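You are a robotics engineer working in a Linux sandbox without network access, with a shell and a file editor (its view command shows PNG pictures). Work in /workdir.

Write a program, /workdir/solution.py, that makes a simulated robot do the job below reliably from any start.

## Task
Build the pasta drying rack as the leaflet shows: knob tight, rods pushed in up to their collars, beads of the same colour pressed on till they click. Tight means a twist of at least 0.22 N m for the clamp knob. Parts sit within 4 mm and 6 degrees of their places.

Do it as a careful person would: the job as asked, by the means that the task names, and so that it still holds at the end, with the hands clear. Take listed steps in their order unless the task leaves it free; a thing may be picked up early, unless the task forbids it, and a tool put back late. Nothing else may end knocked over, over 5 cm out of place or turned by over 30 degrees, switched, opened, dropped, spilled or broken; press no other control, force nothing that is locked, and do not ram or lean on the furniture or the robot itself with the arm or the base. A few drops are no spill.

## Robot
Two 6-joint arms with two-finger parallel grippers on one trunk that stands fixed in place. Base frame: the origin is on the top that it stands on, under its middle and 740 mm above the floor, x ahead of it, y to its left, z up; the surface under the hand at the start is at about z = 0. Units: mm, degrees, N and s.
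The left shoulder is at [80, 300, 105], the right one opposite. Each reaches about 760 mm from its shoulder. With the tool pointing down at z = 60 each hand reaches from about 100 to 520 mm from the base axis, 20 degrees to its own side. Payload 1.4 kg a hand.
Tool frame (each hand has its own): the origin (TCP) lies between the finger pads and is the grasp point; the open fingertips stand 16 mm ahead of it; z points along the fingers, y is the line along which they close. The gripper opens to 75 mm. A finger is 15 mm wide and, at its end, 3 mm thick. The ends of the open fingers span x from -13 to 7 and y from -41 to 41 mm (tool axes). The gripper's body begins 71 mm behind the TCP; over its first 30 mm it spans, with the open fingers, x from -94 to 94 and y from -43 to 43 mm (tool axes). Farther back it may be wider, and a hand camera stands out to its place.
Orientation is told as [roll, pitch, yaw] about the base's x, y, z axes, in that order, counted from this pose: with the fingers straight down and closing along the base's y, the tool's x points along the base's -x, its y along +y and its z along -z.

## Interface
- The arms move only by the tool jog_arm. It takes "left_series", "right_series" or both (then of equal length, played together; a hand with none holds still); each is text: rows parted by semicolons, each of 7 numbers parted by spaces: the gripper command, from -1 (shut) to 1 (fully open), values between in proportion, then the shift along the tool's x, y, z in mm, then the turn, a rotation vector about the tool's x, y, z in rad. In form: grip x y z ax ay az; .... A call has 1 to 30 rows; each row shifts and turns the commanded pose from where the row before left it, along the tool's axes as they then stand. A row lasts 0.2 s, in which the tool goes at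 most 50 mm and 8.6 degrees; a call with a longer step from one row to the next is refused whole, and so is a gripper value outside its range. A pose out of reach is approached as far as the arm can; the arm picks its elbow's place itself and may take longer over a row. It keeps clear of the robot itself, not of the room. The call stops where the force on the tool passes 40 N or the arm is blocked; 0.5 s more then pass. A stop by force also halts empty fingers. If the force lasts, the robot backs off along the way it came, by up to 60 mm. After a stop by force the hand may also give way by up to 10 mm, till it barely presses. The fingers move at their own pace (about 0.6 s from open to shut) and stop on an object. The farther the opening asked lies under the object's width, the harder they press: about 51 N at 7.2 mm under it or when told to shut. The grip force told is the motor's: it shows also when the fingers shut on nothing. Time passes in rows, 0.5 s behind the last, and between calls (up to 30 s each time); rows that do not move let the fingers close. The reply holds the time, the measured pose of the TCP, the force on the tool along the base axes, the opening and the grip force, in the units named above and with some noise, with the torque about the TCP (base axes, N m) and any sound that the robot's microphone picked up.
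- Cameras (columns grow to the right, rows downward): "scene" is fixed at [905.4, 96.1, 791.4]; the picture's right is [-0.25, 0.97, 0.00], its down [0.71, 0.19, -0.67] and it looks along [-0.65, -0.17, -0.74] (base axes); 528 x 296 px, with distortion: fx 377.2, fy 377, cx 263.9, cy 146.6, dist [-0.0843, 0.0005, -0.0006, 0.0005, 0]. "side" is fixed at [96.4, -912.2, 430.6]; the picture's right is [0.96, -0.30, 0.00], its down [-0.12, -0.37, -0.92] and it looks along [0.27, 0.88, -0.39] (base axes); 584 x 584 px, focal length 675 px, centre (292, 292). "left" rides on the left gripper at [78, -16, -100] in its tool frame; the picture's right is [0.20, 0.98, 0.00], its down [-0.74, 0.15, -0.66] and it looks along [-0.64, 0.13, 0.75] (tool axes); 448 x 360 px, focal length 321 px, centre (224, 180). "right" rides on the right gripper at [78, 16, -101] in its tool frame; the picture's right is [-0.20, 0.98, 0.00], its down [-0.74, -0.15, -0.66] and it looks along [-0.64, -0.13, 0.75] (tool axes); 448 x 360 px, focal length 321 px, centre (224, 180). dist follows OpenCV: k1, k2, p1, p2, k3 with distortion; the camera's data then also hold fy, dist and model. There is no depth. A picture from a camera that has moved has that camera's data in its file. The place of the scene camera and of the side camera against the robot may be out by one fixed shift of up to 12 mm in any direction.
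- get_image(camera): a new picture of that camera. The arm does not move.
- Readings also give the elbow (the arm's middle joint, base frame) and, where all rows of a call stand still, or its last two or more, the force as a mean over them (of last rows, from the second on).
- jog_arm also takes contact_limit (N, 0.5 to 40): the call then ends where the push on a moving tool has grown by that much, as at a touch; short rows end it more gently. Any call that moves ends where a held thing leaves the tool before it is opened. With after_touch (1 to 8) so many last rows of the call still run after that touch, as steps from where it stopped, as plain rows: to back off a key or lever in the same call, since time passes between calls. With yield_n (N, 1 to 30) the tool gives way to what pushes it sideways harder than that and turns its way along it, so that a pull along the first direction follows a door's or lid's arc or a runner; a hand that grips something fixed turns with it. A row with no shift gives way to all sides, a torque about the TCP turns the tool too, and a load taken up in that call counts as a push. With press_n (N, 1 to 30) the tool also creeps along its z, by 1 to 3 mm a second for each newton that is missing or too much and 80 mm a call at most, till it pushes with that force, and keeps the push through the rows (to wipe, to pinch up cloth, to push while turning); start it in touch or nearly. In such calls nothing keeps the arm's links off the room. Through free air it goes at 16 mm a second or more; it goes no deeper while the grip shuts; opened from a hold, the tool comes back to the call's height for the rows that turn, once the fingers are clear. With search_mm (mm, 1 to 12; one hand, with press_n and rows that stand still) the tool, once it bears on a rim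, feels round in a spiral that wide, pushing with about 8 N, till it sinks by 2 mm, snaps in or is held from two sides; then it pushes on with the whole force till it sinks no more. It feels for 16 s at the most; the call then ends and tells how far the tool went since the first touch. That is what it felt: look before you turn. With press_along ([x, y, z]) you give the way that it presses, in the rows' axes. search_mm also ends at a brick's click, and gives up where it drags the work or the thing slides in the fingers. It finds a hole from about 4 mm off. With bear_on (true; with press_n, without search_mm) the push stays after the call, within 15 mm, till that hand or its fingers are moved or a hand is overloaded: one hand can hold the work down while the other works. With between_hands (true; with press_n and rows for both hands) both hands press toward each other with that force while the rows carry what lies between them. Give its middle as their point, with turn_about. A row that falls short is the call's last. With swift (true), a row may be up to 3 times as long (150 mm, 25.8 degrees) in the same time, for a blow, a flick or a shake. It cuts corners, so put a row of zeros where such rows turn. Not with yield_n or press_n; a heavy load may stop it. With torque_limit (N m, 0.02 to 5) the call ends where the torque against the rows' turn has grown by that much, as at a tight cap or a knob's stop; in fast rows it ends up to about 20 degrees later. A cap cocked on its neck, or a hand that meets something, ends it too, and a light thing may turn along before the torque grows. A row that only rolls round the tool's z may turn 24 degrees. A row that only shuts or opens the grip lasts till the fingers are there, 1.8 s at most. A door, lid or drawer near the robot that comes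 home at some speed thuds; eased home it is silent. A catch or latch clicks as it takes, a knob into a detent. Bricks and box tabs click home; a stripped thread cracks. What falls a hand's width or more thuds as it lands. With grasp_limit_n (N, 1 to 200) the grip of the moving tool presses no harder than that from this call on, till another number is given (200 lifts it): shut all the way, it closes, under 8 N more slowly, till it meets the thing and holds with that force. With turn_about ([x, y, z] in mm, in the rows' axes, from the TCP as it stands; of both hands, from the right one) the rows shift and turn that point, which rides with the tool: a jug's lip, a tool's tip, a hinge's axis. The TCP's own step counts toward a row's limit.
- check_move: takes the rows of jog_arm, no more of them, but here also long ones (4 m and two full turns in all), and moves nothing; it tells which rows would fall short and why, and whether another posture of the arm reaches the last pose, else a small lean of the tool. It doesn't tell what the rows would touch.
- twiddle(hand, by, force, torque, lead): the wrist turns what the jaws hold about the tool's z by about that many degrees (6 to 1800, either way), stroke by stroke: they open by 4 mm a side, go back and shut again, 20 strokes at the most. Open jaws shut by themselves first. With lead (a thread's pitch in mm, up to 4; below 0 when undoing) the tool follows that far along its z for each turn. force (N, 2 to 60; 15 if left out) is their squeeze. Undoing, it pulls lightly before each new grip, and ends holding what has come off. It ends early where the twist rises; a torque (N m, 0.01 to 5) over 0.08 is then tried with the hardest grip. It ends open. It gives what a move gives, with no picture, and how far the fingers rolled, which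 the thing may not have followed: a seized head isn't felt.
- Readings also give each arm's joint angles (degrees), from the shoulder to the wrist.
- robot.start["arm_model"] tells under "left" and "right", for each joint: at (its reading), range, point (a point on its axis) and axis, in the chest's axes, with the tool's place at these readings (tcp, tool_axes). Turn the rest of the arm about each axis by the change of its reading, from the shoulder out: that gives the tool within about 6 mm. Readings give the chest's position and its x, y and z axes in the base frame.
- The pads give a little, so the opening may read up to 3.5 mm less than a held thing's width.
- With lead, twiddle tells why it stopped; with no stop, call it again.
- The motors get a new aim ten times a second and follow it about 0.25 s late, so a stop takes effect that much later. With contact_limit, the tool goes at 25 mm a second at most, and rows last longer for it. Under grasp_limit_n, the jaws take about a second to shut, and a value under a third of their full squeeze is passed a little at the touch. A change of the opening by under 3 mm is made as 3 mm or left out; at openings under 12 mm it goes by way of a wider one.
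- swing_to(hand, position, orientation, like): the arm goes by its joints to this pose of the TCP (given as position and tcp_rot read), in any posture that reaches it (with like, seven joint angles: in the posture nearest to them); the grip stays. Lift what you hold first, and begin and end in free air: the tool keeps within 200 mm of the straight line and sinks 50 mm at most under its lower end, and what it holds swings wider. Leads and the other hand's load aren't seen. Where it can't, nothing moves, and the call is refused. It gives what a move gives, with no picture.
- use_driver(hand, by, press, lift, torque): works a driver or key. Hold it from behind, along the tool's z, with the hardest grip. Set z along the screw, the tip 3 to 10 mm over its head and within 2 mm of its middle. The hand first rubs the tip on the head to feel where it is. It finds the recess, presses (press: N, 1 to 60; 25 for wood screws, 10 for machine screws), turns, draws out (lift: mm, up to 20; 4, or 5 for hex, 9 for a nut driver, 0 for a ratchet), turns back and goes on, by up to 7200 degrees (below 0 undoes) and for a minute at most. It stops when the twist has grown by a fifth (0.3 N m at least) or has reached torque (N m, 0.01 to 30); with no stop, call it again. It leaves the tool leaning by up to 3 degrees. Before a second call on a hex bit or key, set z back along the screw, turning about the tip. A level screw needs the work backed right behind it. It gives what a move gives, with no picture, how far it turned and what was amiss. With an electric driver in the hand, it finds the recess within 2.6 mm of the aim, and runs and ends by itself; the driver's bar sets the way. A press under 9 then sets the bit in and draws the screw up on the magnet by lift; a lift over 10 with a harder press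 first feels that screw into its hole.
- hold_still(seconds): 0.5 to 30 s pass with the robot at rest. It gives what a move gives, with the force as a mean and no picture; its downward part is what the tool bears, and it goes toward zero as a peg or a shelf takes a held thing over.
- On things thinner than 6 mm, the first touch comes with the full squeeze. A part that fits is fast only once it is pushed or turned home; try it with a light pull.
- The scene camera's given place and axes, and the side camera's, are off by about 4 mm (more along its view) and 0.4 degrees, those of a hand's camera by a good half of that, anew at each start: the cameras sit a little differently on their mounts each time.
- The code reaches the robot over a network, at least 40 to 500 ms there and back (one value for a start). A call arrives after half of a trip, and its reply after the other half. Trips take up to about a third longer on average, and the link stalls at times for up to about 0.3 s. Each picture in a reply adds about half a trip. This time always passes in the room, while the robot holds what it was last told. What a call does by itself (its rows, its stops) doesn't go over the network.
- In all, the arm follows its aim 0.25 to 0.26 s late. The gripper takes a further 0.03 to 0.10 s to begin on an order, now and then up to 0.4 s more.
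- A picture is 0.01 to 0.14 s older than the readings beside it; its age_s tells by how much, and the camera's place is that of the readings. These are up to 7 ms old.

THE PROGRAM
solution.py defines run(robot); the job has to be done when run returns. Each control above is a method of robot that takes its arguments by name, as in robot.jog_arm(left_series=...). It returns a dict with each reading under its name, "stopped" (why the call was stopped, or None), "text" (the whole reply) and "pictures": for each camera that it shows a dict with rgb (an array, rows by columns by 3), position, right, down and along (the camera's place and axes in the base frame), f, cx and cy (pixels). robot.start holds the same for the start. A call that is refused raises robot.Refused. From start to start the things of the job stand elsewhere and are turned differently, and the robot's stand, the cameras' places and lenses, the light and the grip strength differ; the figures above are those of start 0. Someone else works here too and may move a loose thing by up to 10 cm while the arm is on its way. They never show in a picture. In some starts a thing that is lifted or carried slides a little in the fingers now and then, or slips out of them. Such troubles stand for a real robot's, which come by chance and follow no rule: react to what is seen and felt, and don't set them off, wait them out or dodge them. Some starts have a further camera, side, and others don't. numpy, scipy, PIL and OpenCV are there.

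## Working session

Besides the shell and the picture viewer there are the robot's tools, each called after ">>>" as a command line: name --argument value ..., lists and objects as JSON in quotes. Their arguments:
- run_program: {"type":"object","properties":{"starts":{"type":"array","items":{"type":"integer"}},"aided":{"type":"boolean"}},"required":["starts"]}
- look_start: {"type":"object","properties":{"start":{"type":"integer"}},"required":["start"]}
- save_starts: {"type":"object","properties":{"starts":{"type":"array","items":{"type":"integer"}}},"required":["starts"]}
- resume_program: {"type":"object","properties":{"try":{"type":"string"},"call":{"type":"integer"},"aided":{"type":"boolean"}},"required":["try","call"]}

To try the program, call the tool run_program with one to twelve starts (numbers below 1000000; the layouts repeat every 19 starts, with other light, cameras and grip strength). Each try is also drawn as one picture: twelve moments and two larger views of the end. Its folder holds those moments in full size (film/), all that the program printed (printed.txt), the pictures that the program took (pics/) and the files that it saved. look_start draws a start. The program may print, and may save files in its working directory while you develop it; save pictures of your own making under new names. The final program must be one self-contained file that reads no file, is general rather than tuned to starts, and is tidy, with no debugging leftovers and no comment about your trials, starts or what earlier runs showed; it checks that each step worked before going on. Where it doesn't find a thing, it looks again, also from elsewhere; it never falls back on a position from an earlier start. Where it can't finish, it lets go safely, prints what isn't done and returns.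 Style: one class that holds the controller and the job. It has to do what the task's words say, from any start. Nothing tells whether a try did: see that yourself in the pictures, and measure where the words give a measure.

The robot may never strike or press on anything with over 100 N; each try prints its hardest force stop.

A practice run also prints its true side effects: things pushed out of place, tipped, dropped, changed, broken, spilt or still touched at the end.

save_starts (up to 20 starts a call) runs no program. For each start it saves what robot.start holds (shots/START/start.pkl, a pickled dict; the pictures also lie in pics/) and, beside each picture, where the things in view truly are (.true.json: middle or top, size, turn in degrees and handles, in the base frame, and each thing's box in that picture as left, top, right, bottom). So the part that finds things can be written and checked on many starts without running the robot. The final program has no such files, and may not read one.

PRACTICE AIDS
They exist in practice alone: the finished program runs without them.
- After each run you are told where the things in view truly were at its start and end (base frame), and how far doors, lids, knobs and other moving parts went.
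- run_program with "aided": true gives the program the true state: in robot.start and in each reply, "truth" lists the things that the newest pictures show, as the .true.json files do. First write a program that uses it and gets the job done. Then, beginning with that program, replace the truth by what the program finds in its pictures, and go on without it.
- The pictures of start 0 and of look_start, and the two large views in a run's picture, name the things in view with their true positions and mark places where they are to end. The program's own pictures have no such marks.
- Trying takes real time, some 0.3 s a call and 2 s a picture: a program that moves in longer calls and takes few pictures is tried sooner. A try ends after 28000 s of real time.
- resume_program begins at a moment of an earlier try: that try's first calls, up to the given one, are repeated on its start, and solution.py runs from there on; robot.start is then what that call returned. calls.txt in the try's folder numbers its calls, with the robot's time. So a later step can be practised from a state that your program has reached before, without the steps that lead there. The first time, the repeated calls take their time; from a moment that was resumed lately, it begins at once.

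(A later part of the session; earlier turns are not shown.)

>>> run_program --starts '[112,113,114,115,116,117,118,119,120,121,122,123]'

```text
start 112: the program ran to its end; ended at 1027 s after 608 calls; force stops 0; side effects: none; picture: runs/038_start112/film.png
truly, at the start (base frame, mm): pasta rack base middle [284.0, 12.0, 15.0], turned -87.0 degrees; pasta rack post middle [375.0, 330.0, 95.0], turned -90.0 degrees; pasta rack beam middle [295.0, 165.0, 29.0], turned -90.0 degrees; clamp disc middle [320.0, 330.0, 22.0], turned -90.0 degrees; red drying rod middle [273.0, -260.0, 29.0], turned 0.0 degrees; yellow drying rod middle [323.0, -260.0, 29.0], turned 0.0 degrees; green drying rod middle [373.0, -260.0, 29.0], turned 0.0 degrees; blue drying rod middle [223.0, -260.0, 29.0], turned 0.0 degrees; clamp knob middle [336.0, 255.0, 31.0], turned 18.0 degrees; red end bead middle [210.0, 255.0, 26.0], turned 160.0 degrees; yellow end bead middle [265.0, 255.0, 26.0], turned 160.0 degrees; green end bead middle [210.0, 330.0, 26.0], turned 160.0 degrees; blue end bead middle [265.0, 330.0, 26.0], turned 160.0 degrees; pasta rack parts holder middle [295.0, 245.0, 9.0], turned -90.0 degrees; rod holder middle [297.0, -260.0, 15.0], turned -90.0 degrees; pasta drying rack leaflet middle [515.0, 10.0, 133.0], turned -90.0 degrees
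truly, at the end (base frame, mm): pasta rack base middle [284.0, 12.0, 15.0], turned -87.0 degrees; pasta rack post middle [285.0, 12.0, 99.0], turned -87.0 degrees; pasta rack beam middle [285.0, 12.0, 151.0], turned -89.0 degrees; clamp disc middle [285.0, 12.0, 170.0], turned -172.0 degrees; red drying rod middle [197.0, 10.0, 150.0], turned 2.0 degrees; yellow drying rod middle [243.0, 11.0, 150.0], turned 2.0 degrees; green drying rod middle [327.0, 13.0, 150.0], turned 1.0 degrees; blue drying rod middle [372.0, 14.0, 150.0], turned 1.0 degrees; clamp knob middle [285.0, 12.0, 191.0], turned -103.0 degrees; red end bead middle [194.0, 129.0, 150.0], turned 166.0 degrees; yellow end bead middle [239.0, 130.0, 150.0], turned 178.0 degrees; green end bead middle [326.0, 132.0, 150.0], turned -180.0 degrees; blue end bead middle [371.0, 133.0, 150.0], turned 178.0 degrees; rod holder middle [299.0, -260.0, 15.0], turned -90.0 degrees; pasta rack parts holder middle [295.0, 245.0, 9.0], turned -90.0 degrees; pasta drying rack leaflet middle [515.0, 10.0, 133.0], turned -90.0 degrees

start 113: the program ran to its end; ended at 1107 s after 622 calls; force stops 0; side effects: none; picture: runs/038_start113/film.png
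truly, at the start (base frame, mm): pasta rack base middle [284.0, -92.0, 15.0], turned 76.0 degrees; pasta rack post middle [454.0, 239.0, 95.0], turned -87.0 degrees; pasta rack beam middle [384.0, 70.0, 29.0], turned -87.0 degrees; clamp disc middle [400.0, 236.0, 22.0], turned -87.0 degrees; red drying rod middle [354.0, -380.0, 29.0], turned 0.0 degrees; yellow drying rod middle [404.0, -380.0, 29.0], turned 0.0 degrees; green drying rod middle [454.0, -380.0, 29.0], turned 0.0 degrees; blue drying rod middle [304.0, -380.0, 29.0], turned 0.0 degrees; clamp knob middle [456.0, 182.0, 31.0], turned -176.0 degrees; red end bead middle [294.0, 155.0, 26.0], turned 163.0 degrees; yellow end bead middle [349.0, 158.0, 26.0], turned 163.0 degrees; green end bead middle [290.0, 230.0, 26.0], turned 163.0 degrees; blue end bead middle [345.0, 233.0, 26.0], turned 163.0 degrees; pasta rack parts holder middle [379.0, 150.0, 9.0], turned -87.0 degrees; rod holder middle [379.0, -380.0, 15.0], turned -90.0 degrees; pasta drying rack leaflet middle [615.0, -90.0, 133.0], turned -90.0 degrees
truly, at the end (base frame, mm): pasta rack base middle [292.0, -87.0, 15.0], turned 80.0 degrees; pasta rack post middle [292.0, -87.0, 99.0], turned -101.0 degrees; pasta rack beam middle [292.0, -87.0, 151.0], turned -102.0 degrees; clamp disc middle [292.0, -87.0, 170.0], turned -138.0 degrees; red drying rod middle [206.0, -70.0, 150.0], turned -11.0 degrees; yellow drying rod middle [251.0, -79.0, 150.0], turned -10.0 degrees; green drying rod middle [334.0, -96.0, 150.0], turned -11.0 degrees; blue drying rod middle [378.0, -105.0, 150.0], turned -13.0 degrees; clamp knob middle [292.0, -87.0, 191.0], turned 64.0 degrees; red end bead middle [230.0, 47.0, 150.0], turned 151.0 degrees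; yellow end bead middle [272.0, 38.0, 150.0], turned -8.0 degrees; green end bead middle [357.0, 21.0, 150.0], turned -10.0 degrees; blue end bead middle [405.0, 11.0, 150.0], turned -7.0 degrees; rod holder middle [379.0, -380.0, 15.0], turned -90.0 degrees; pasta rack parts holder middle [379.0, 150.0, 9.0], turned -87.0 degrees; pasta drying rack leaflet middle [615.0, -90.0, 133.0], turned -90.0 degrees
Trouble: the beam slipped out of the fingers

start 114: the program ran to its end; ended at 1331 s after 689 calls; force stops 0; side effects: none; picture: runs/038_start114/film.png
truly, at the start (base frame, mm): pasta rack base middle [394.0, -35.0, 15.0], turned 1.0 degrees; pasta rack post middle [475.0, 280.0, 95.0], turned -90.0 degrees; pasta rack beam middle [395.0, 115.0, 29.0], turned -90.0 degrees; clamp disc middle [420.0, 280.0, 22.0], turned -90.0 degrees; red drying rod middle [355.0, -346.0, 29.0], turned 5.0 degrees; yellow drying rod middle [405.0, -342.0, 29.0], turned 5.0 degrees; green drying rod middle [455.0, -337.0, 29.0], turned 5.0 degrees; blue drying rod middle [305.0, -351.0, 29.0], turned 5.0 degrees; clamp knob middle [484.0, 178.0, 31.0], turned 113.0 degrees; red end bead middle [310.0, 205.0, 26.0], turned 160.0 degrees; yellow end bead middle [365.0, 205.0, 26.0], turned 160.0 degrees; green end bead middle [310.0, 280.0, 26.0], turned 160.0 degrees; blue end bead middle [365.0, 280.0, 26.0], turned 160.0 degrees; rod holder middle [379.0, -344.0, 15.0], turned -85.0 degrees; pasta rack parts holder middle [395.0, 195.0, 9.0], turned -90.0 degrees; pasta drying rack leaflet middle [615.0, -40.0, 133.0], turned -90.0 degrees
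truly, at the end (base frame, mm): pasta rack base middle [363.0, -64.0, 15.0], turned -91.0 degrees; pasta rack post middle [363.0, -64.0, 99.0], turned 88.0 degrees; pasta rack beam middle [363.0, -64.0, 151.0], turned -93.0 degrees; clamp disc middle [363.0, -64.0, 170.0], turned -146.0 degrees; red drying rod middle [275.0, -60.0, 150.0], turned -2.0 degrees; yellow drying rod middle [322.0, -62.0, 150.0], turned 177.0 degrees; green drying rod middle [406.0, -66.0, 150.0], turned -3.0 degrees; blue drying rod middle [451.0, -69.0, 150.0], turned 176.0 degrees; clamp knob middle [363.0, -64.0, 191.0], turned 6.0 degrees; red end bead middle [279.0, 59.0, 150.0], turned 173.0 degrees; yellow end bead middle [327.0, 57.0, 150.0], turned 177.0 degrees; green end bead middle [412.0, 53.0, 150.0], turned 175.0 degrees; blue end bead middle [459.0, 50.0, 150.0], turned 176.0 degrees; rod holder middle [380.0, -344.0, 15.0], turned -85.0 degrees; pasta rack parts holder middle [395.0, 195.0, 9.0], turned -90.0 degrees
Trouble: the green bead did not click

start 115: the program ran to its end; ended at 1249 s after 605 calls; force stops 0; side effects: none; picture: runs/038_start115/film.png
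truly, at the start (base frame, mm): pasta rack base middle [310.0, -75.0, 15.0], turned -105.0 degrees; pasta rack post middle [459.0, 247.0, 95.0], turned -90.0 degrees; pasta rack beam middle [379.0, 83.0, 29.0], turned -90.0 degrees; clamp disc middle [404.0, 247.0, 22.0], turned -90.0 degrees; red drying rod middle [354.0, -341.0, 29.0], turned 1.0 degrees; yellow drying rod middle [404.0, -341.0, 29.0], turned 1.0 degrees; green drying rod middle [454.0, -340.0, 29.0], turned 1.0 degrees; blue drying rod middle [304.0, -342.0, 29.0], turned 1.0 degrees; clamp knob middle [469.0, 172.0, 31.0], turned -70.0 degrees; red end bead middle [294.0, 173.0, 26.0], turned 159.0 degrees; yellow end bead middle [349.0, 173.0, 26.0], turned 159.0 degrees; green end bead middle [294.0, 248.0, 26.0], turned 159.0 degrees; blue end bead middle [349.0, 248.0, 26.0], turned 159.0 degrees; rod holder middle [378.0, -341.0, 15.0], turned -89.0 degrees; pasta rack parts holder middle [379.0, 163.0, 9.0], turned -90.0 degrees; pasta drying rack leaflet middle [615.0, -90.0, 133.0], turned -90.0 degrees
truly, at the end (base frame, mm): pasta rack base middle [310.0, -75.0, 15.0], turned -105.0 degrees; pasta rack post middle [310.0, -75.0, 99.0], turned -106.0 degrees; pasta rack beam middle [310.0, -75.0, 151.0], turned -107.0 degrees; clamp disc middle [311.0, -75.0, 170.0], turned -145.0 degrees; red drying rod middle [227.0, -49.0, 150.0], turned -17.0 degrees; yellow drying rod middle [270.0, -63.0, 150.0], turned 163.0 degrees; green drying rod middle [350.0, -88.0, 150.0], turned -16.0 degrees; blue drying rod middle [394.0, -101.0, 150.0], turned -18.0 degrees; clamp knob middle [310.0, -75.0, 191.0], turned 165.0 degrees; red end bead middle [262.0, 65.0, 150.0], turned 161.0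 degrees; yellow end bead middle [304.0, 51.0, 150.0], turned -16.0 degrees; green end bead middle [384.0, 27.0, 150.0], turned 164.0 degrees; blue end bead middle [432.0, 12.0, 150.0], turned 161.0 degrees; rod holder middle [380.0, -341.0, 15.0], turned -89.0 degrees; pasta rack parts holder middle [379.0, 163.0, 9.0], turned -90.0 degrees

start 116: the program ran to its end; ended at 1347 s after 690 calls; force stops 0; side effects: none; picture: runs/038_start116/film.png
truly, at the start (base frame, mm): pasta rack base middle [220.0, -96.0, 15.0], turned -91.0 degrees; pasta rack post middle [406.0, 244.0, 95.0], turned -91.0 degrees; pasta rack beam middle [322.0, 81.0, 29.0], turned -91.0 degrees; clamp disc middle [351.0, 245.0, 22.0], turned -91.0 degrees; red drying rod middle [297.0, -368.0, 29.0], turned 8.0 degrees; yellow drying rod middle [347.0, -361.0, 29.0], turned 8.0 degrees; green drying rod middle [396.0, -354.0, 29.0], turned 8.0 degrees; blue drying rod middle [248.0, -375.0, 29.0], turned 8.0 degrees; clamp knob middle [346.0, 151.0, 31.0], turned -2.0 degrees; red end bead middle [239.0, 173.0, 26.0], turned 158.0 degrees; yellow end bead middle [294.0, 171.0, 26.0], turned 158.0 degrees; green end bead middle [241.0, 248.0, 26.0], turned 158.0 degrees; blue end bead middle [296.0, 246.0, 26.0], turned 158.0 degrees; pasta rack parts holder middle [324.0, 161.0, 9.0], turned -91.0 degrees; rod holder middle [321.0, -365.0, 15.0], turned -82.0 degrees; pasta drying rack leaflet middle [561.0, -96.0, 133.0], turned -90.0 degrees
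truly, at the end (base frame, mm): pasta rack base middle [263.0, -70.0, 15.0], turned -92.0 degrees; pasta rack post middle [263.0, -71.0, 99.0], turned -92.0 degrees; pasta rack beam middle [263.0, -70.0, 151.0], turned -94.0 degrees; clamp disc middle [263.0, -71.0, 170.0], turned -145.0 degrees; red drying rod middle [174.0, -65.0, 150.0], turned 176.0 degrees; yellow drying rod middle [221.0, -68.0, 150.0], turned 176.0 degrees; green drying rod middle [304.0, -73.0, 150.0], turned -4.0 degrees; blue drying rod middle [350.0, -76.0, 150.0], turned 175.0 degrees; clamp knob middle [263.0, -70.0, 191.0], turned -109.0 degrees; red end bead middle [182.0, 54.0, 150.0], turned 0.0 degrees; yellow end bead middle [228.0, 51.0, 150.0], turned -3.0 degrees; green end bead middle [313.0, 45.0, 150.0], turned -2.0 degrees; blue end bead middle [361.0, 42.0, 150.0], turned -2.0 degrees; rod holder middle [321.0, -365.0, 15.0], turned -82.0 degrees; pasta rack parts holder middle [324.0, 161.0, 9.0], turned -91.0 degrees; pasta drying rack leaflet middle [561.0, -96.0, 133.0], turned -90.0 degrees
Trouble: there is no way to the seat of the red rod

start 117: the program ran to its end; ended at 1306 s after 692 calls; force stops 0; side effects: none; picture: runs/038_start117/film.png
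truly, at the start (base frame, mm): pasta rack base middle [222.0, 3.0, 15.0], turned -91.0 degrees; pasta rack post middle [325.0, 330.0, 95.0], turned -90.0 degrees; pasta rack beam middle [245.0, 165.0, 29.0], turned -90.0 degrees; clamp disc middle [270.0, 330.0, 22.0], turned -90.0 degrees; red drying rod middle [228.0, -234.0, 29.0], turned 0.0 degrees; yellow drying rod middle [278.0, -234.0, 29.0], turned 0.0 degrees; green drying rod middle [328.0, -234.0, 29.0], turned 0.0 degrees; blue drying rod middle [178.0, -234.0, 29.0], turned 0.0 degrees; clamp knob middle [259.0, 269.0, 31.0], turned -164.0 degrees; red end bead middle [160.0, 255.0, 26.0], turned 160.0 degrees; yellow end bead middle [215.0, 255.0, 26.0], turned 160.0 degrees; green end bead middle [160.0, 330.0, 26.0], turned 160.0 degrees; blue end bead middle [215.0, 330.0, 26.0], turned 160.0 degrees; pasta rack parts holder middle [245.0, 245.0, 9.0], turned -90.0 degrees; rod holder middle [252.0, -234.0, 15.0], turned -90.0 degrees; pasta drying rack leaflet middle [465.0, 10.0, 133.0], turned -90.0 degrees
truly, at the end (base frame, mm): pasta rack base middle [225.0, 3.0, 15.0], turned -87.0 degrees; pasta rack post middle [225.0, 3.0, 99.0], turned -87.0 degrees; pasta rack beam middle [225.0, 3.0, 151.0], turned -88.0 degrees; clamp disc middle [225.0, 3.0, 170.0], turned 159.0 degrees; red drying rod middle [137.0, 0.0, 150.0], turned 3.0 degrees; yellow drying rod middle [183.0, 1.0, 150.0], turned 3.0 degrees; green drying rod middle [267.0, 4.0, 150.0], turned 2.0 degrees; blue drying rod middle [313.0, 5.0, 150.0], turned -180.0 degrees; clamp knob middle [225.0, 3.0, 191.0], turned 32.0 degrees; red end bead middle [132.0, 119.0, 150.0], turned 179.0 degrees; yellow end bead middle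 [178.0, 120.0, 150.0], turned 178.0 degrees; green end bead middle [265.0, 123.0, 150.0], turned -180.0 degrees; blue end bead middle [312.0, 124.0, 150.0], turned 179.0 degrees; pasta rack parts holder middle [245.0, 245.0, 9.0], turned -90.0 degrees; rod holder middle [253.0, -234.0, 15.0], turned -90.0 degrees; pasta drying rack leaflet middle [465.0, 10.0, 133.0], turned -90.0 degrees
Trouble: the beam is not where it was
Trouble: no hand can move the green bead
Trouble: no hand can move the green bead
Trouble: no hand can move the red bead
Trouble: no hand can move the red bead

start 118: the program ran to its end; ended at 1218 s after 632 calls; force stops 0; side effects: none; picture: runs/038_start118/film.png
truly, at the start (base frame, mm): pasta rack base middle [232.0, -33.0, 15.0], turned -86.0 degrees; pasta rack post middle [375.0, 280.0, 95.0], turned -90.0 degrees; pasta rack beam middle [206.0, 123.0, 29.0], turned -70.0 degrees; clamp disc middle [363.0, 233.0, 22.0], turned 171.0 degrees; red drying rod middle [264.0, -300.0, 29.0], turned -1.0 degrees; yellow drying rod middle [314.0, -301.0, 29.0], turned -1.0 degrees; green drying rod middle [364.0, -302.0, 29.0], turned -1.0 degrees; blue drying rod middle [214.0, -299.0, 29.0], turned -1.0 degrees; clamp knob middle [357.0, 168.0, 31.0], turned 104.0 degrees; red end bead middle [210.0, 205.0, 26.0], turned 160.0 degrees; yellow end bead middle [265.0, 205.0, 26.0], turned 160.0 degrees; green end bead middle [210.0, 280.0, 26.0], turned 160.0 degrees; blue end bead middle [265.0, 280.0, 26.0], turned 160.0 degrees; rod holder middle [288.0, -300.0, 15.0], turned -91.0 degrees; pasta rack parts holder middle [295.0, 195.0, 9.0], turned -90.0 degrees; pasta drying rack leaflet middle [515.0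, -40.0, 133.0], turned -90.0 degrees
truly, at the end (base frame, mm): pasta rack base middle [232.0, -33.0, 15.0], turned -86.0 degrees; pasta rack post middle [232.0, -33.0, 99.0], turned -86.0 degrees; pasta rack beam middle [232.0, -33.0, 151.0], turned -88.0 degrees; clamp disc middle [232.0, -34.0, 170.0], turned 100.0 degrees; red drying rod middle [144.0, -37.0, 150.0], turned -179.0 degrees; yellow drying rod middle [190.0, -35.0, 150.0], turned 3.0 degrees; green drying rod middle [274.0, -32.0, 150.0], turned 2.0 degrees; blue drying rod middle [319.0, -30.0, 150.0], turned -178.0 degrees; clamp knob middle [232.0, -33.0, 191.0], turned -11.0 degrees; red end bead middle [140.0, 82.0, 150.0], turned -179.0 degrees; yellow end bead middle [184.0, 83.0, 150.0], turned 158.0 degrees; green end bead middle [269.0, 87.0, 150.0], turned -179.0 degrees; blue end bead middle [315.0, 89.0, 150.0], turned -178.0 degrees; rod holder middle [289.0, -300.0, 15.0], turned -91.0 degrees; pasta rack parts holder middle [295.0, 195.0, 9.0], turned -90.0 degrees; pasta drying rack leaflet middle [515.0, -40.0, 133.0], turned -90.0 degrees
Trouble: the knob is not where it was

start 119: the program ran to its end; ended at 1323 s after 622 calls; force stops 0; side effects: none; picture: runs/038_start119/film.png
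truly, at the start (base frame, mm): pasta rack base middle [312.0, -37.0, 15.0], turned -83.0 degrees; pasta rack post middle [413.0, 276.0, 95.0], turned -90.0 degrees; pasta rack beam middle [332.0, 112.0, 29.0], turned -90.0 degrees; clamp disc middle [358.0, 276.0, 22.0], turned -90.0 degrees; red drying rod middle [316.0, -284.0, 29.0], turned 2.0 degrees; yellow drying rod middle [366.0, -283.0, 29.0], turned 2.0 degrees; green drying rod middle [416.0, -281.0, 29.0], turned 2.0 degrees; blue drying rod middle [266.0, -286.0, 29.0], turned 2.0 degrees; clamp knob middle [349.0, 204.0, 31.0], turned -55.0 degrees; red end bead middle [248.0, 202.0, 26.0], turned 159.0 degrees; yellow end bead middle [303.0, 202.0, 26.0], turned 159.0 degrees; green end bead middle [248.0, 277.0, 26.0], turned 159.0 degrees; blue end bead middle [303.0, 277.0, 26.0], turned 159.0 degrees; rod holder middle [340.0, -284.0, 15.0], turned -88.0 degrees; pasta rack parts holder middle [332.0, 192.0, 9.0], turned -90.0 degrees; pasta drying rack leaflet middle [565.0, -40.0, 133.0], turned -90.0 degrees
truly, at the end (base frame, mm): pasta rack base middle [312.0, -36.0, 15.0], turned -83.0 degrees; pasta rack post middle [312.0, -36.0, 99.0], turned -84.0 degrees; pasta rack beam middle [312.0, -36.0, 151.0], turned -85.0 degrees; clamp disc middle [313.0, -36.0, 170.0], turned -156.0 degrees; red drying rod middle [224.0, -45.0, 150.0], turned 6.0 degrees; yellow drying rod middle [270.0, -41.0, 150.0], turned 6.0 degrees; green drying rod middle [354.0, -33.0, 150.0], turned 5.0 degrees; blue drying rod middle [400.0, -29.0, 150.0], turned -176.0 degrees; clamp knob middle [312.0, -36.0, 191.0], turned -177.0 degrees; red end bead middle [213.0, 74.0, 150.0], turned 167.0 degrees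; yellow end bead middle [258.0, 78.0, 150.0], turned 8.0 degrees; green end bead middle [343.0, 86.0, 150.0], turned 6.0 degrees; blue end bead middle [390.0, 90.0, 150.0], turned 6.0 degrees; rod holder middle [340.0, -284.0, 15.0], turned -88.0 degrees; pasta rack parts holder middle [332.0, 192.0, 9.0], turned -90.0 degrees; pasta drying rack leaflet middle [565.0, -40.0, 133.0], turned -90.0 degrees

start 120: the program ran to its end; ended at 1270 s after 625 calls; force stops 0; side effects: none; picture: runs/038_start120/film.png
truly, at the start (base frame, mm): pasta rack base middle [387.0, -1.0, 15.0], turned -93.0 degrees; pasta rack post middle [452.0, 331.0, 95.0], turned -86.0 degrees; pasta rack beam middle [385.0, 160.0, 29.0], turned -86.0 degrees; clamp disc middle [491.0, 264.0, 22.0], turned 158.0 degrees; red drying rod middle [369.0, -305.0, 29.0], turned -3.0 degrees; yellow drying rod middle [419.0, -308.0, 29.0], turned -3.0 degrees; green drying rod middle [469.0, -311.0, 29.0], turned -3.0 degrees; blue drying rod middle [319.0, -302.0, 29.0], turned -3.0 degrees; clamp knob middle [396.0, 239.0, 31.0], turned -30.0 degrees; red end bead middle [293.0, 244.0, 26.0], turned 164.0 degrees; yellow end bead middle [348.0, 248.0, 26.0], turned 164.0 degrees; green end bead middle [288.0, 318.0, 26.0], turned 164.0 degrees; blue end bead middle [342.0, 322.0, 26.0], turned 164.0 degrees; rod holder middle [393.0, -306.0, 15.0], turned -93.0 degrees; pasta rack parts holder middle [379.0, 240.0, 9.0], turned -86.0 degrees; pasta drying rack leaflet middle [617.0, -1.0, 133.0], turned -91.0 degrees
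truly, at the end (base frame, mm): pasta rack base middle [387.0, 0.0, 15.0], turned -93.0 degrees; pasta rack post middle [387.0, 0.0, 99.0], turned -94.0 degrees; pasta rack beam middle [387.0, 0.0, 151.0], turned -96.0 degrees; clamp disc middle [387.0, -1.0, 170.0], turned 101.0 degrees; red drying rod middle [299.0, 8.0, 150.0], turned -5.0 degrees; yellow drying rod middle [346.0, 3.0, 150.0], turned -5.0 degrees; green drying rod middle [429.0, -5.0, 150.0], turned -5.0 degrees; blue drying rod middle [475.0, -10.0, 150.0], turned -5.0 degrees; clamp knob middle [387.0, 0.0, 191.0], turned -139.0 degrees; red end bead middle [310.0, 127.0, 150.0], turned -3.0 degrees; yellow end bead middle [357.0, 122.0, 150.0], turned -2.0 degrees; green end bead middle [439.0, 114.0, 150.0], turned 175.0 degrees; blue end bead middle [486.0, 109.0, 150.0], turned 174.0 degrees; rod holder middle [393.0, -306.0, 15.0], turned -93.0 degrees; pasta rack parts holder middle [379.0, 240.0, 9.0], turned -86.0 degrees

start 121: the program ran to its end; ended at 1040 s after 635 calls; force stops 0; side effects: none; picture: runs/038_start121/film.png
truly, at the start (base frame, mm): pasta rack base middle [365.0, 19.0, 15.0], turned -96.0 degrees; pasta rack post middle [460.0, 330.0, 95.0], turned -89.0 degrees; pasta rack beam middle [384.0, 164.0, 29.0], turned -89.0 degrees; clamp disc middle [405.0, 329.0, 22.0], turned -89.0 degrees; red drying rod middle [373.0, -308.0, 29.0], turned -1.0 degrees; yellow drying rod middle [423.0, -308.0, 29.0], turned -1.0 degrees; green drying rod middle [473.0, -309.0, 29.0], turned -1.0 degrees; blue drying rod middle [323.0, -307.0, 29.0], turned -1.0 degrees; clamp knob middle [449.0, 236.0, 31.0], turned 77.0 degrees; red end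 bead middle [297.0, 252.0, 26.0], turned 161.0 degrees; yellow end bead middle [352.0, 253.0, 26.0], turned 161.0 degrees; green end bead middle [295.0, 327.0, 26.0], turned 161.0 degrees; blue end bead middle [350.0, 328.0, 26.0], turned 161.0 degrees; rod holder middle [398.0, -308.0, 15.0], turned -91.0 degrees; pasta rack parts holder middle [382.0, 244.0, 9.0], turned -89.0 degrees; pasta drying rack leaflet middle [615.0, 10.0, 133.0], turned -90.0 degrees
truly, at the end (base frame, mm): pasta rack base middle [365.0, 19.0, 15.0], turned -96.0 degrees; pasta rack post middle [365.0, 19.0, 99.0], turned -97.0 degrees; pasta rack beam middle [365.0, 19.0, 151.0], turned -98.0 degrees; clamp disc middle [365.0, 19.0, 170.0], turned -134.0 degrees; red drying rod middle [278.0, 31.0, 150.0], turned -8.0 degrees; yellow drying rod middle [324.0, 24.0, 150.0], turned 172.0 degrees; green drying rod middle [407.0, 13.0, 150.0], turned -8.0 degrees; blue drying rod middle [453.0, 6.0, 150.0], turned 171.0 degrees; clamp knob middle [365.0, 19.0, 191.0], turned -35.0 degrees; red end bead middle [295.0, 149.0, 150.0], turned 172.0 degrees; yellow end bead middle [341.0, 142.0, 150.0], turned 171.0 degrees; green end bead middle [424.0, 131.0, 150.0], turned 172.0 degrees; blue end bead middle [471.0, 124.0, 150.0], turned 171.0 degrees; rod holder middle [398.0, -308.0, 15.0], turned -90.0 degrees; pasta rack parts holder middle [382.0, 244.0, 9.0], turned -89.0 degrees

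start 122: the program ran to its end; ended at 1132 s after 619 calls; force stops 0; side effects: none; picture: runs/038_start122/film.png
truly, at the start (base frame, mm): pasta rack base middle [304.0, -96.0, 15.0], turned -88.0 degrees; pasta rack post middle [457.0, 221.0, 95.0], turned -92.0 degrees; pasta rack beam middle [338.0, 83.0, 29.0], turned 93.0 degrees; clamp disc middle [402.0, 223.0, 22.0], turned -92.0 degrees; red drying rod middle [356.0, -361.0, 29.0], turned 9.0 degrees; yellow drying rod middle [406.0, -353.0, 29.0], turned 9.0 degrees; green drying rod middle [455.0, -345.0, 29.0], turned 9.0 degrees; blue drying rod middle [307.0, -369.0, 29.0], turned 9.0 degrees; clamp knob middle [487.0, 166.0, 31.0], turned 122.0 degrees; red end bead middle [290.0, 152.0, 26.0], turned 157.0 degrees; yellow end bead middle [344.0, 150.0, 26.0], turned 157.0 degrees; green end bead middle [293.0, 227.0, 26.0], turned 157.0 degrees; blue end bead middle [347.0, 225.0, 26.0], turned 157.0 degrees; rod holder middle [380.0, -357.0, 15.0], turned -81.0 degrees; pasta rack parts holder middle [374.0, 139.0, 9.0], turned -92.0 degrees; pasta drying rack leaflet middle [615.0, -90.0, 133.0], turned -90.0 degrees
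truly, at the end (base frame, mm): pasta rack base middle [304.0, -96.0, 15.0], turned -89.0 degrees; pasta rack post middle [303.0, -96.0, 99.0], turned -89.0 degrees; pasta rack beam middle [303.0, -96.0, 151.0], turned -91.0 degrees; clamp disc middle [304.0, -96.0, 170.0], turned -142.0 degrees; red drying rod middle [215.0, -95.0, 150.0], turned -180.0 degrees; yellow drying rod middle [261.0, -96.0, 150.0], turned -180.0 degrees; green drying rod middle [345.0, -97.0, 150.0], turned 0.0 degrees; blue drying rod middle [391.0, -97.0, 150.0], turned 178.0 degrees; clamp knob middle [303.0, -96.0, 191.0], turned 1.0 degrees; red end bead middle [215.0, 24.0, 150.0], turned 1.0 degrees; yellow end bead middle [261.0, 23.0, 150.0], turned 1.0 degrees; green end bead middle [346.0, 22.0, 150.0], turned 0.0 degrees; blue end bead middle [394.0, 22.0, 150.0], turned 166.0 degrees; rod holder middle [380.0, -357.0, 15.0], turned -81.0 degrees; pasta rack parts holder middle [374.0, 139.0, 9.0], turned -92.0 degrees; pasta drying rack leaflet middle [615.0, -90.0, 133.0], turned -90.0 degrees

start 123: the program ran to its end; ended at 569 s after 207 calls; force stops 0; side effects: none; picture: runs/038_start123/film.png
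truly, at the start (base frame, mm): pasta rack base middle [246.0, -32.0, 15.0], turned 97.0 degrees; pasta rack post middle [415.0, 279.0, 95.0], turned -92.0 degrees; pasta rack beam middle [316.0, 139.0, 29.0], turned 83.0 degrees; clamp disc middle [360.0, 282.0, 22.0], turned -92.0 degrees; red drying rod middle [318.0, -324.0, 29.0], turned 4.0 degrees; yellow drying rod middle [368.0, -320.0, 29.0], turned 4.0 degrees; green drying rod middle [418.0, -316.0, 29.0], turned 4.0 degrees; blue drying rod middle [268.0, -328.0, 29.0], turned 4.0 degrees; clamp knob middle [542.0, 236.0, 15.0], turned 85.0 degrees; red end bead middle [247.0, 211.0, 26.0], turned 157.0 degrees; yellow end bead middle [302.0, 209.0, 26.0], turned 157.0 degrees; green end bead middle [250.0, 286.0, 26.0], turned 157.0 degrees; blue end bead middle [305.0, 284.0, 26.0], turned 157.0 degrees; rod holder middle [343.0, -322.0, 15.0], turned -86.0 degrees; pasta rack parts holder middle [331.0, 198.0, 9.0], turned -92.0 degrees; pasta drying rack leaflet middle [565.0, -40.0, 133.0], turned -90.0 degrees
truly, at the end (base frame, mm): pasta rack base middle [251.0, -22.0, 15.0], turned 91.0 degrees; pasta rack post middle [251.0, -21.0, 99.0], turned -89.0 degrees; pasta rack beam middle [251.0, -21.0, 151.0], turned -91.0 degrees; clamp disc middle [252.0, -22.0, 170.0], turned -152.0 degrees; red drying rod middle [318.0, -324.0, 29.0], turned 4.0 degrees; yellow drying rod middle [368.0, -320.0, 29.0], turned 4.0 degrees; green drying rod middle [418.0, -316.0, 29.0], turned 4.0 degrees; blue drying rod middle [268.0, -328.0, 29.0], turned 4.0 degrees; clamp knob middle [351.0, 196.0, 31.0], turned -18.0 degrees; red end bead middle [247.0, 211.0, 26.0], turned 157.0 degrees; yellow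 end bead middle [302.0, 209.0, 26.0], turned 157.0 degrees; green end bead middle [250.0, 286.0, 26.0], turned 157.0 degrees; blue end bead middle [305.0, 284.0, 26.0], turned 157.0 degrees; rod holder middle [343.0, -322.0, 15.0], turned -86.0 degrees; pasta rack parts holder middle [331.0, 198.0, 9.0], turned -92.0 degrees; pasta drying rack leaflet middle [565.0, -40.0, 133.0], turned -90.0 degrees
Trouble: the beam is not where it was
Trouble: the knob is not where it was
Trouble: no hand can move the knob
Trouble: no hand can move the knob
Trouble: no hand can move the knob
Trouble: no hand can move the knob
Trouble: no hand can move the knob
Trouble: no hand can move the knob
Trouble: no hand can move the knob
Trouble: no hand can move the knob
Trouble: no hand can move the knob
Not done: knob, tightening the knob, blue rod, green rod, yellow rod, red rod, blue bead, green bead, yellow bead, red bead, last check of the blue rod, last check of the green rod, last check of the yellow rod, last check of the red rod
```

```bash
cd /workdir; md5sum solution.py; ls runs/038_start123 runs/038_start123/pics | head -150; cat runs/038_start123/printed.txt
```

```text
ecf520c31f6accae4cba77bb986a9c78  solution.py
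runs/038_start123:
calls.txt
film
film.png
pics
printed.txt
solution.py

runs/038_start123/pics:
000_left.json
000_left.png
000_right.json
000_right.png
000_scene.json
000_scene.png
000_side.json
000_side.png
001_scene.json
001_scene.png
009_left.json
009_left.png
010_scene.json
010_scene.png
012_left.json
012_left.png
015_left.json
015_left.png
017_right.json
017_right.png
018_scene.json
018_scene.png
020_right.json
020_right.png
023_right.json
023_right.png
026_right.json
026_right.png
028_right.json
028_right.png
031_right.json
031_right.png
033_left.json
033_left.png
036_left.json
036_left.png
038_left.json
038_left.png
043_left.json
043_left.png
046_left.json
046_left.png
051_left.json
051_left.png
055_right.json
055_right.png
056_left.json
056_left.png
064_right.json
064_right.png
065_left.json
065_left.png
076_right.json
076_right.png
077_left.json
077_left.png
080_right.json
080_right.png
081_left.json
081_left.png
090_right.json
090_right.png
092_right.json
092_right.png
102_right.json
102_right.png
107_left.json
107_left.png
110_left.json
110_left.png
113_left.json
113_left.png
116_left.json
116_left.png
118_left.json
118_left.png
123_left.json
123_left.png
125_left.json
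125_left.png
132_left.json
132_left.png
137_right.json
137_right.png
139_right.json
139_right.png
145_right.json
145_right.png
150_left.json
150_left.png
151_right.json
151_right.png
153_left.json
153_left.png
154_right.json
154_right.png
158_left.json
158_left.png
159_right.json
159_right.png
162_left.json
162_left.png
163_right.json
163_right.png
171_left.json
171_left.png
173_left.json
173_left.png
177_left.json
177_left.png
181_right.json
181_right.png
182_left.json
182_left.png
185_right.json
185_right.png
186_left.json
186_left.png
189_right.json
189_right.png
190_left.json
190_left.png
197_left.json
197_left.png
199_left.json
199_left.png
202_left.json
202_left.png
204_left.json
204_left.png
207_left.json
207_left.png
210_left.json
210_left.png
212_left.json
212_left.png
217_left.json
217_left.png
219_left.json
219_left.png
225_left.json
Trouble: the beam is not where it was
Trouble: the knob is not where it was
Trouble: no hand can move the knob
Trouble: no hand can move the knob
Trouble: no hand can move the knob
Trouble: no hand can move the knob
Trouble: no hand can move the knob
Trouble: no hand can move the knob
Trouble: no hand can move the knob
Trouble: no hand can move the knob
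Trouble: no hand can move the knob
Not done: knob, tightening the knob, blue rod, green rod, yellow rod, red rod, blue bead, green bead, yellow bead, red bead, last check of the blue rod, last check of the green rod, last check of the yellow rod, last check of the red rod
```

```bash
cd /workdir; wc -l src/*.py; cat src/h_hands.py
```

```text
   333 src/a_geom.py
   200 src/b_vision.py
   243 src/c_parts.py
   118 src/d_arm.py
   331 src/e_see.py
   277 src/f_move.py
   135 src/g_find.py
   189 src/h_hands.py
   231 src/i_fit.py
   237 src/j_job.py
     4 src/z_run.py
  2298 total

    # ------------------------------------------------------------ choosing grasps

    def handiest(self, hand, ways, obstacles, gap, limit):
        """Of several ways, each a list of the tool's poses, the cost and the number of the easiest under a limit."""
        best = (limit, None)
        for cost, i in sorted((strain(self.arms[hand], way[0]), i) for i, way in enumerate(ways)):
            if cost >= best[0]:
                break
            best = min(best, (cost + self.trouble(hand, ways[i], obstacles, gap), i), key=lambda choice: choice[0])
        return best

    def best_seat(self, hand, name, grasp, limit=np.inf, parent=None, obstacles=None):
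        """Of the seated poses that look the same, the cost of the easiest for a part held so, and that pose."""
        seat = SEATS[name]
        parent = self.place(seat.parent) if parent is None else parent
        if obstacles is None:
            obstacles = self.obstacles(hand, [name, OTHER[hand], seat.parent, "beam", "disc"])
        seats = [seat.local @ same for same in kind_of(name).sames]
        ways = [[parent @ shifted(local, -back * seat.way) @ grasp for back in np.linspace(0, seat.over + HOVER, 3)]
                for local in seats]
        cost, i = self.handiest(hand, ways, obstacles, width_in(name, grasp) + 6, limit)
        return (np.inf, None) if i is None else (cost, seats[i])

    def best_reach(self, hand, name, lying, grasp, limit=np.inf):
        """Of the grasps that are alike on a part that lies so, the cost of the easiest, and that grasp."""
        kind = kind_of(name)
        tools = [lying @ same @ grasp for same in kind.sames]
        ways = [[T, T @ pose(-APPROACH / 2 * Z), T @ pose(-APPROACH * Z), shifted(T, LIFT * Z)] for T in tools]
        obstacles = self.obstacles(hand, [name, OTHER[hand]])
        cost, i = self.handiest(hand, ways, obstacles, width_in(name, grasp) + kind.opening, limit)
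        return (np.inf, None) if i is None else (cost, kind.sames[i] @ grasp)

    def plan_grasp(self, name):
        """The hand and the tool's pose on a part by which it is best taken from where it lies to its seat."""
        kind, best = kind_of(name), (MOST_TROUBLE, None, None)
        for (rank, grasp), hand in product(enumerate(kind.grasps), kind.hands):
            cost = 0.7 * rank + 2 * kind.hands.index(hand)
            cost += self.best_seat(hand, name, grasp, best[0] - cost)[0]
            more, grasp = self.best_reach(hand, name, self.place(name), grasp, best[0] - cost)
            if grasp is not None:
                best = (cost + more, hand, grasp)
        return best[1:]

    def free_rests(self, name, near):
        """Poses in which a part could lie on the table or the tray clear of all else, nearest to a point first."""
        shape, others = self.things[name].shape, self.solids([name])
        spots = nearest_first(grid(range(140, 540, 35), range(-400, 401, 35), 0), near)
        for spot, rest in product(spots, [rests_of(name)[i] for i in kind_of(name).lays]):
            for turn in range(0, 360, 15) if len(rest.turns) + len(rest.twins) > 1 else [0]:
                T = flat(*spot, turn) @ rest.T
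                corners = apply(T, grid(*np.array([shape.low, shape.high]).T))
                levels = {level for corner in corners for level in self.ground(corner)}
                if levels in ({0}, {TRAY_TOP}):
                    T = shifted(T, levels.pop() * Z)
                    if all(gap_between((shape, shifted(T, 25 * Z)), body, 18) >= 18
                           and (body[0].paint == PAINTS.index("tray") or gap_between((shape, T), body, 18) >= 18)
                           for body in others):
                        yield T

    def laying_pose(self, hand, name, grasp, rest, limit):
        """The pose in which a hand that holds a part so can let go of it for it to come to a rest, or None."""
        shape = self.things[name].shape
        for tilt in kind_of(name).tilts:
            askew = turned(grasp, spin(grasp[:3, 1], tilt), shape.centre)
            _, laid = self.best_reach(hand, name, shifted(rest, 0.2 * abs(tilt) * Z), askew, limit)
            if laid is not None:
                T = rest @ laid @ inv(grasp)
                return shifted(T, (apply(rest, shape.cloud)[:, 2].min() - apply(T, shape.cloud)[:, 2].min()) * Z)
        return None

    def takes_of(self, name):
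        """The pairs of a hand and a grasp by which a part is held or can be taken where it lies, easiest first."""
        if name in self.holdings():
            return [(self.holdings()[name], inv(self.things[name].local))]
        choices = [(*self.best_reach(hand, name, self.place(name), grasp, MOST_TROUBLE / 2), hand)
                   for hand, grasp in product(HANDS, kind_of(name).holds)]
        return [(hand, grasp) for _, grasp, hand in sorted(choices, key=lambda choice: choice[0]) if grasp is not None]

    def lay_anew(self, name, gives):
        """Lays a part down so that it can then be taken by one of the given pairs of a hand and a grasp."""
        takes = self.takes_of(name)
        need(gives and takes, f"no hand can move the {name}")
        sides = [self.arms[hand].foot[1] for hand in (takes[0][0], kind_of(name).hands[0])]
        near = 300 * X + 0.7 * np.mean(sides) * Y
        for limit, count in ((8, 400), (MOST_TROUBLE / 2, 1500)):
            for rest in islice(self.free_rests(name, near), count):
                if any(self.best_reach(other, name, rest, give, limit)[1] is not None for other, give in gives):
                    for hand, grasp in takes[:5]:
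                        T = self.laying_pose(hand, name, grasp, rest, limit)
                        if T is not None:
                            if name not in self.holdings():
                                self.pick(hand, name, grasp)
                            return self.lay(hand, name, T, rest)
        need(False, f"there is no room to turn the {name} round")

    # ------------------------------------------------------------ handling

    def take_in_hand(self, hand, name):
        """The jaws have centred the part and squared it."""
        kind, arm, local = kind_of(name), self.arms[hand], inv(self.place(hand)) @ self.place(name)
        for axis in kind.axes:
            direction = local[:3, :3] @ axis
            square = direction * ((0, 1, 0) if abs(direction[1]) > 0.7 else (1, 0, 1))
            local = turned(local, align(direction, square), np.zeros(3))
        axes = adjoint(inv(local))
        self.put(name, hand, shifted(local, -Y * local[1, 3]), axes @ doubt((1.5, 0.3, 1.5), (0.8, 2, 0.8)) @ axes.T)
        self.things[name].freedom = axes @ doubt((6, 0.5, 6), (1.5, 8, 1.5)) @ axes.T
        arm.held, arm.width = name, arm.gap

    def see_or_lose(self, hand, name):
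        """Looks at a part. One that doesn't show where it should counts as lost, or else at first the rack under it."""
        thing, seen = self.things[name], self.look(hand, *self.rack_with(name))[name]
        thing.misses = thing.misses + 1 if seen is False else 0
        if thing.misses > 2 and name in self.fitted and name not in (SEATS[part].parent for part in self.fitted):
            self.fitted.remove(name)
            self.attach(name, None)
        if seen is False:
            self.things["base" if name in self.fitted else name].lost = True
            need(False, f"the {name} is not where it was")
        return seen

    def rack_with(self, name):
        """The things to look at along with a part."""
        return ["base", *filter(self.fitted.__contains__, ("post", "beam")), name] if name in self.fitted else [name]

    def grip(self, hand, name, grasp):
        """Goes to a part and shuts the jaws on it."""
        arm, width = self.arms[hand], width_in(name, grasp)
        self.make_room(hand, self.place(name))
        self.set_gap(hand, width + kind_of(name).opening)
        need(self.travel(hand, self.place(name) @ grasp @ pose(-APPROACH * Z)), f"there is no way to the {name}")
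        for back in (18, 0):
            self.see_or_lose(hand, name)
            self.weigh(hand)
            self.move(hand, self.place(name) @ grasp @ pose(-back * Z), 8)
        self.settle(hand, self.place(name) @ grasp, within=1.3)
        self.set_gap(hand, 0)
        if abs(arm.gap - width + 1) > 3.5:
            self.set_gap(hand, width + kind_of(name).opening)
            self.move(hand, self.place(hand) @ pose(-APPROACH * Z), 10)
            self.see_or_lose(hand, name)
            self.things[name].lost = name not in self.fitted
            need(False, f"the jaws missed the {name}")
        self.take_in_hand(hand, name)

    def pick(self, hand, name, grasp):
        self.grip(hand, name, grasp)
        self.move(hand, shifted(self.place(hand), LIFT * Z), 8)
        self.look(hand)

    def let_go(self, hand, opening):
        """Ends any push, opens the jaws so much wider and draws the tool back along the fingers."""
        arm = self.arms[hand]
        arm.held = None
        self.move(hand, self.place(hand))
        self.set_gap(hand, arm.gap + opening)
        self.move(hand, self.place(hand) @ pose(-45 * Z), 10)

    def tool_for(self, name, T):
        """Where the tool must be for the part in its jaws to be at T."""
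        return T @ inv(self.things[name].local)

    def lay(self, hand, name, T, rest):
        """Sets a part down at T and lets it come to its rest."""
        self.make_room(hand, T)
        need(self.travel(hand, self.tool_for(name, shifted(T, LIFT * Z))), f"there is no way to lay the {name} down")
        self.look(hand)
        self.move(hand, self.tool_for(name, shifted(T, 4 * Z)), 8)
        self.weigh(hand)
        self.move(hand, self.tool_for(name, shifted(T, -2 * Z)), 3)
        self.put_lying(name, rest, 4, 3)
        self.let_go(hand, kind_of(name).opening)
        self.see_or_lose(hand, name)

    def fetch(self, name):
        """Gets a part into a hand that can take it to its seat; where no hand can, it is laid down anew first."""
        kind, hand = kind_of(name), self.holdings().get(name)
        if hand and self.best_seat(hand, name, inv(self.things[name].local))[0] < MOST_TROUBLE:
            return hand
        self.locate(name)
        if hand or self.plan_grasp(name)[0] is None:
            gives = list(product(kind.hands, kind.grasps))
            costs = np.array([self.best_seat(other, name, grasp)[0] for other, grasp in gives])
            self.lay_anew(name, list(compress(gives, costs < np.clip(costs.min() + 3, 9, MOST_TROUBLE / 2))))
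        hand, grasp = self.plan_grasp(name)
        need(hand, f"no hand can take the {name}")
        self.pick(hand, name, grasp)
        return hand
```

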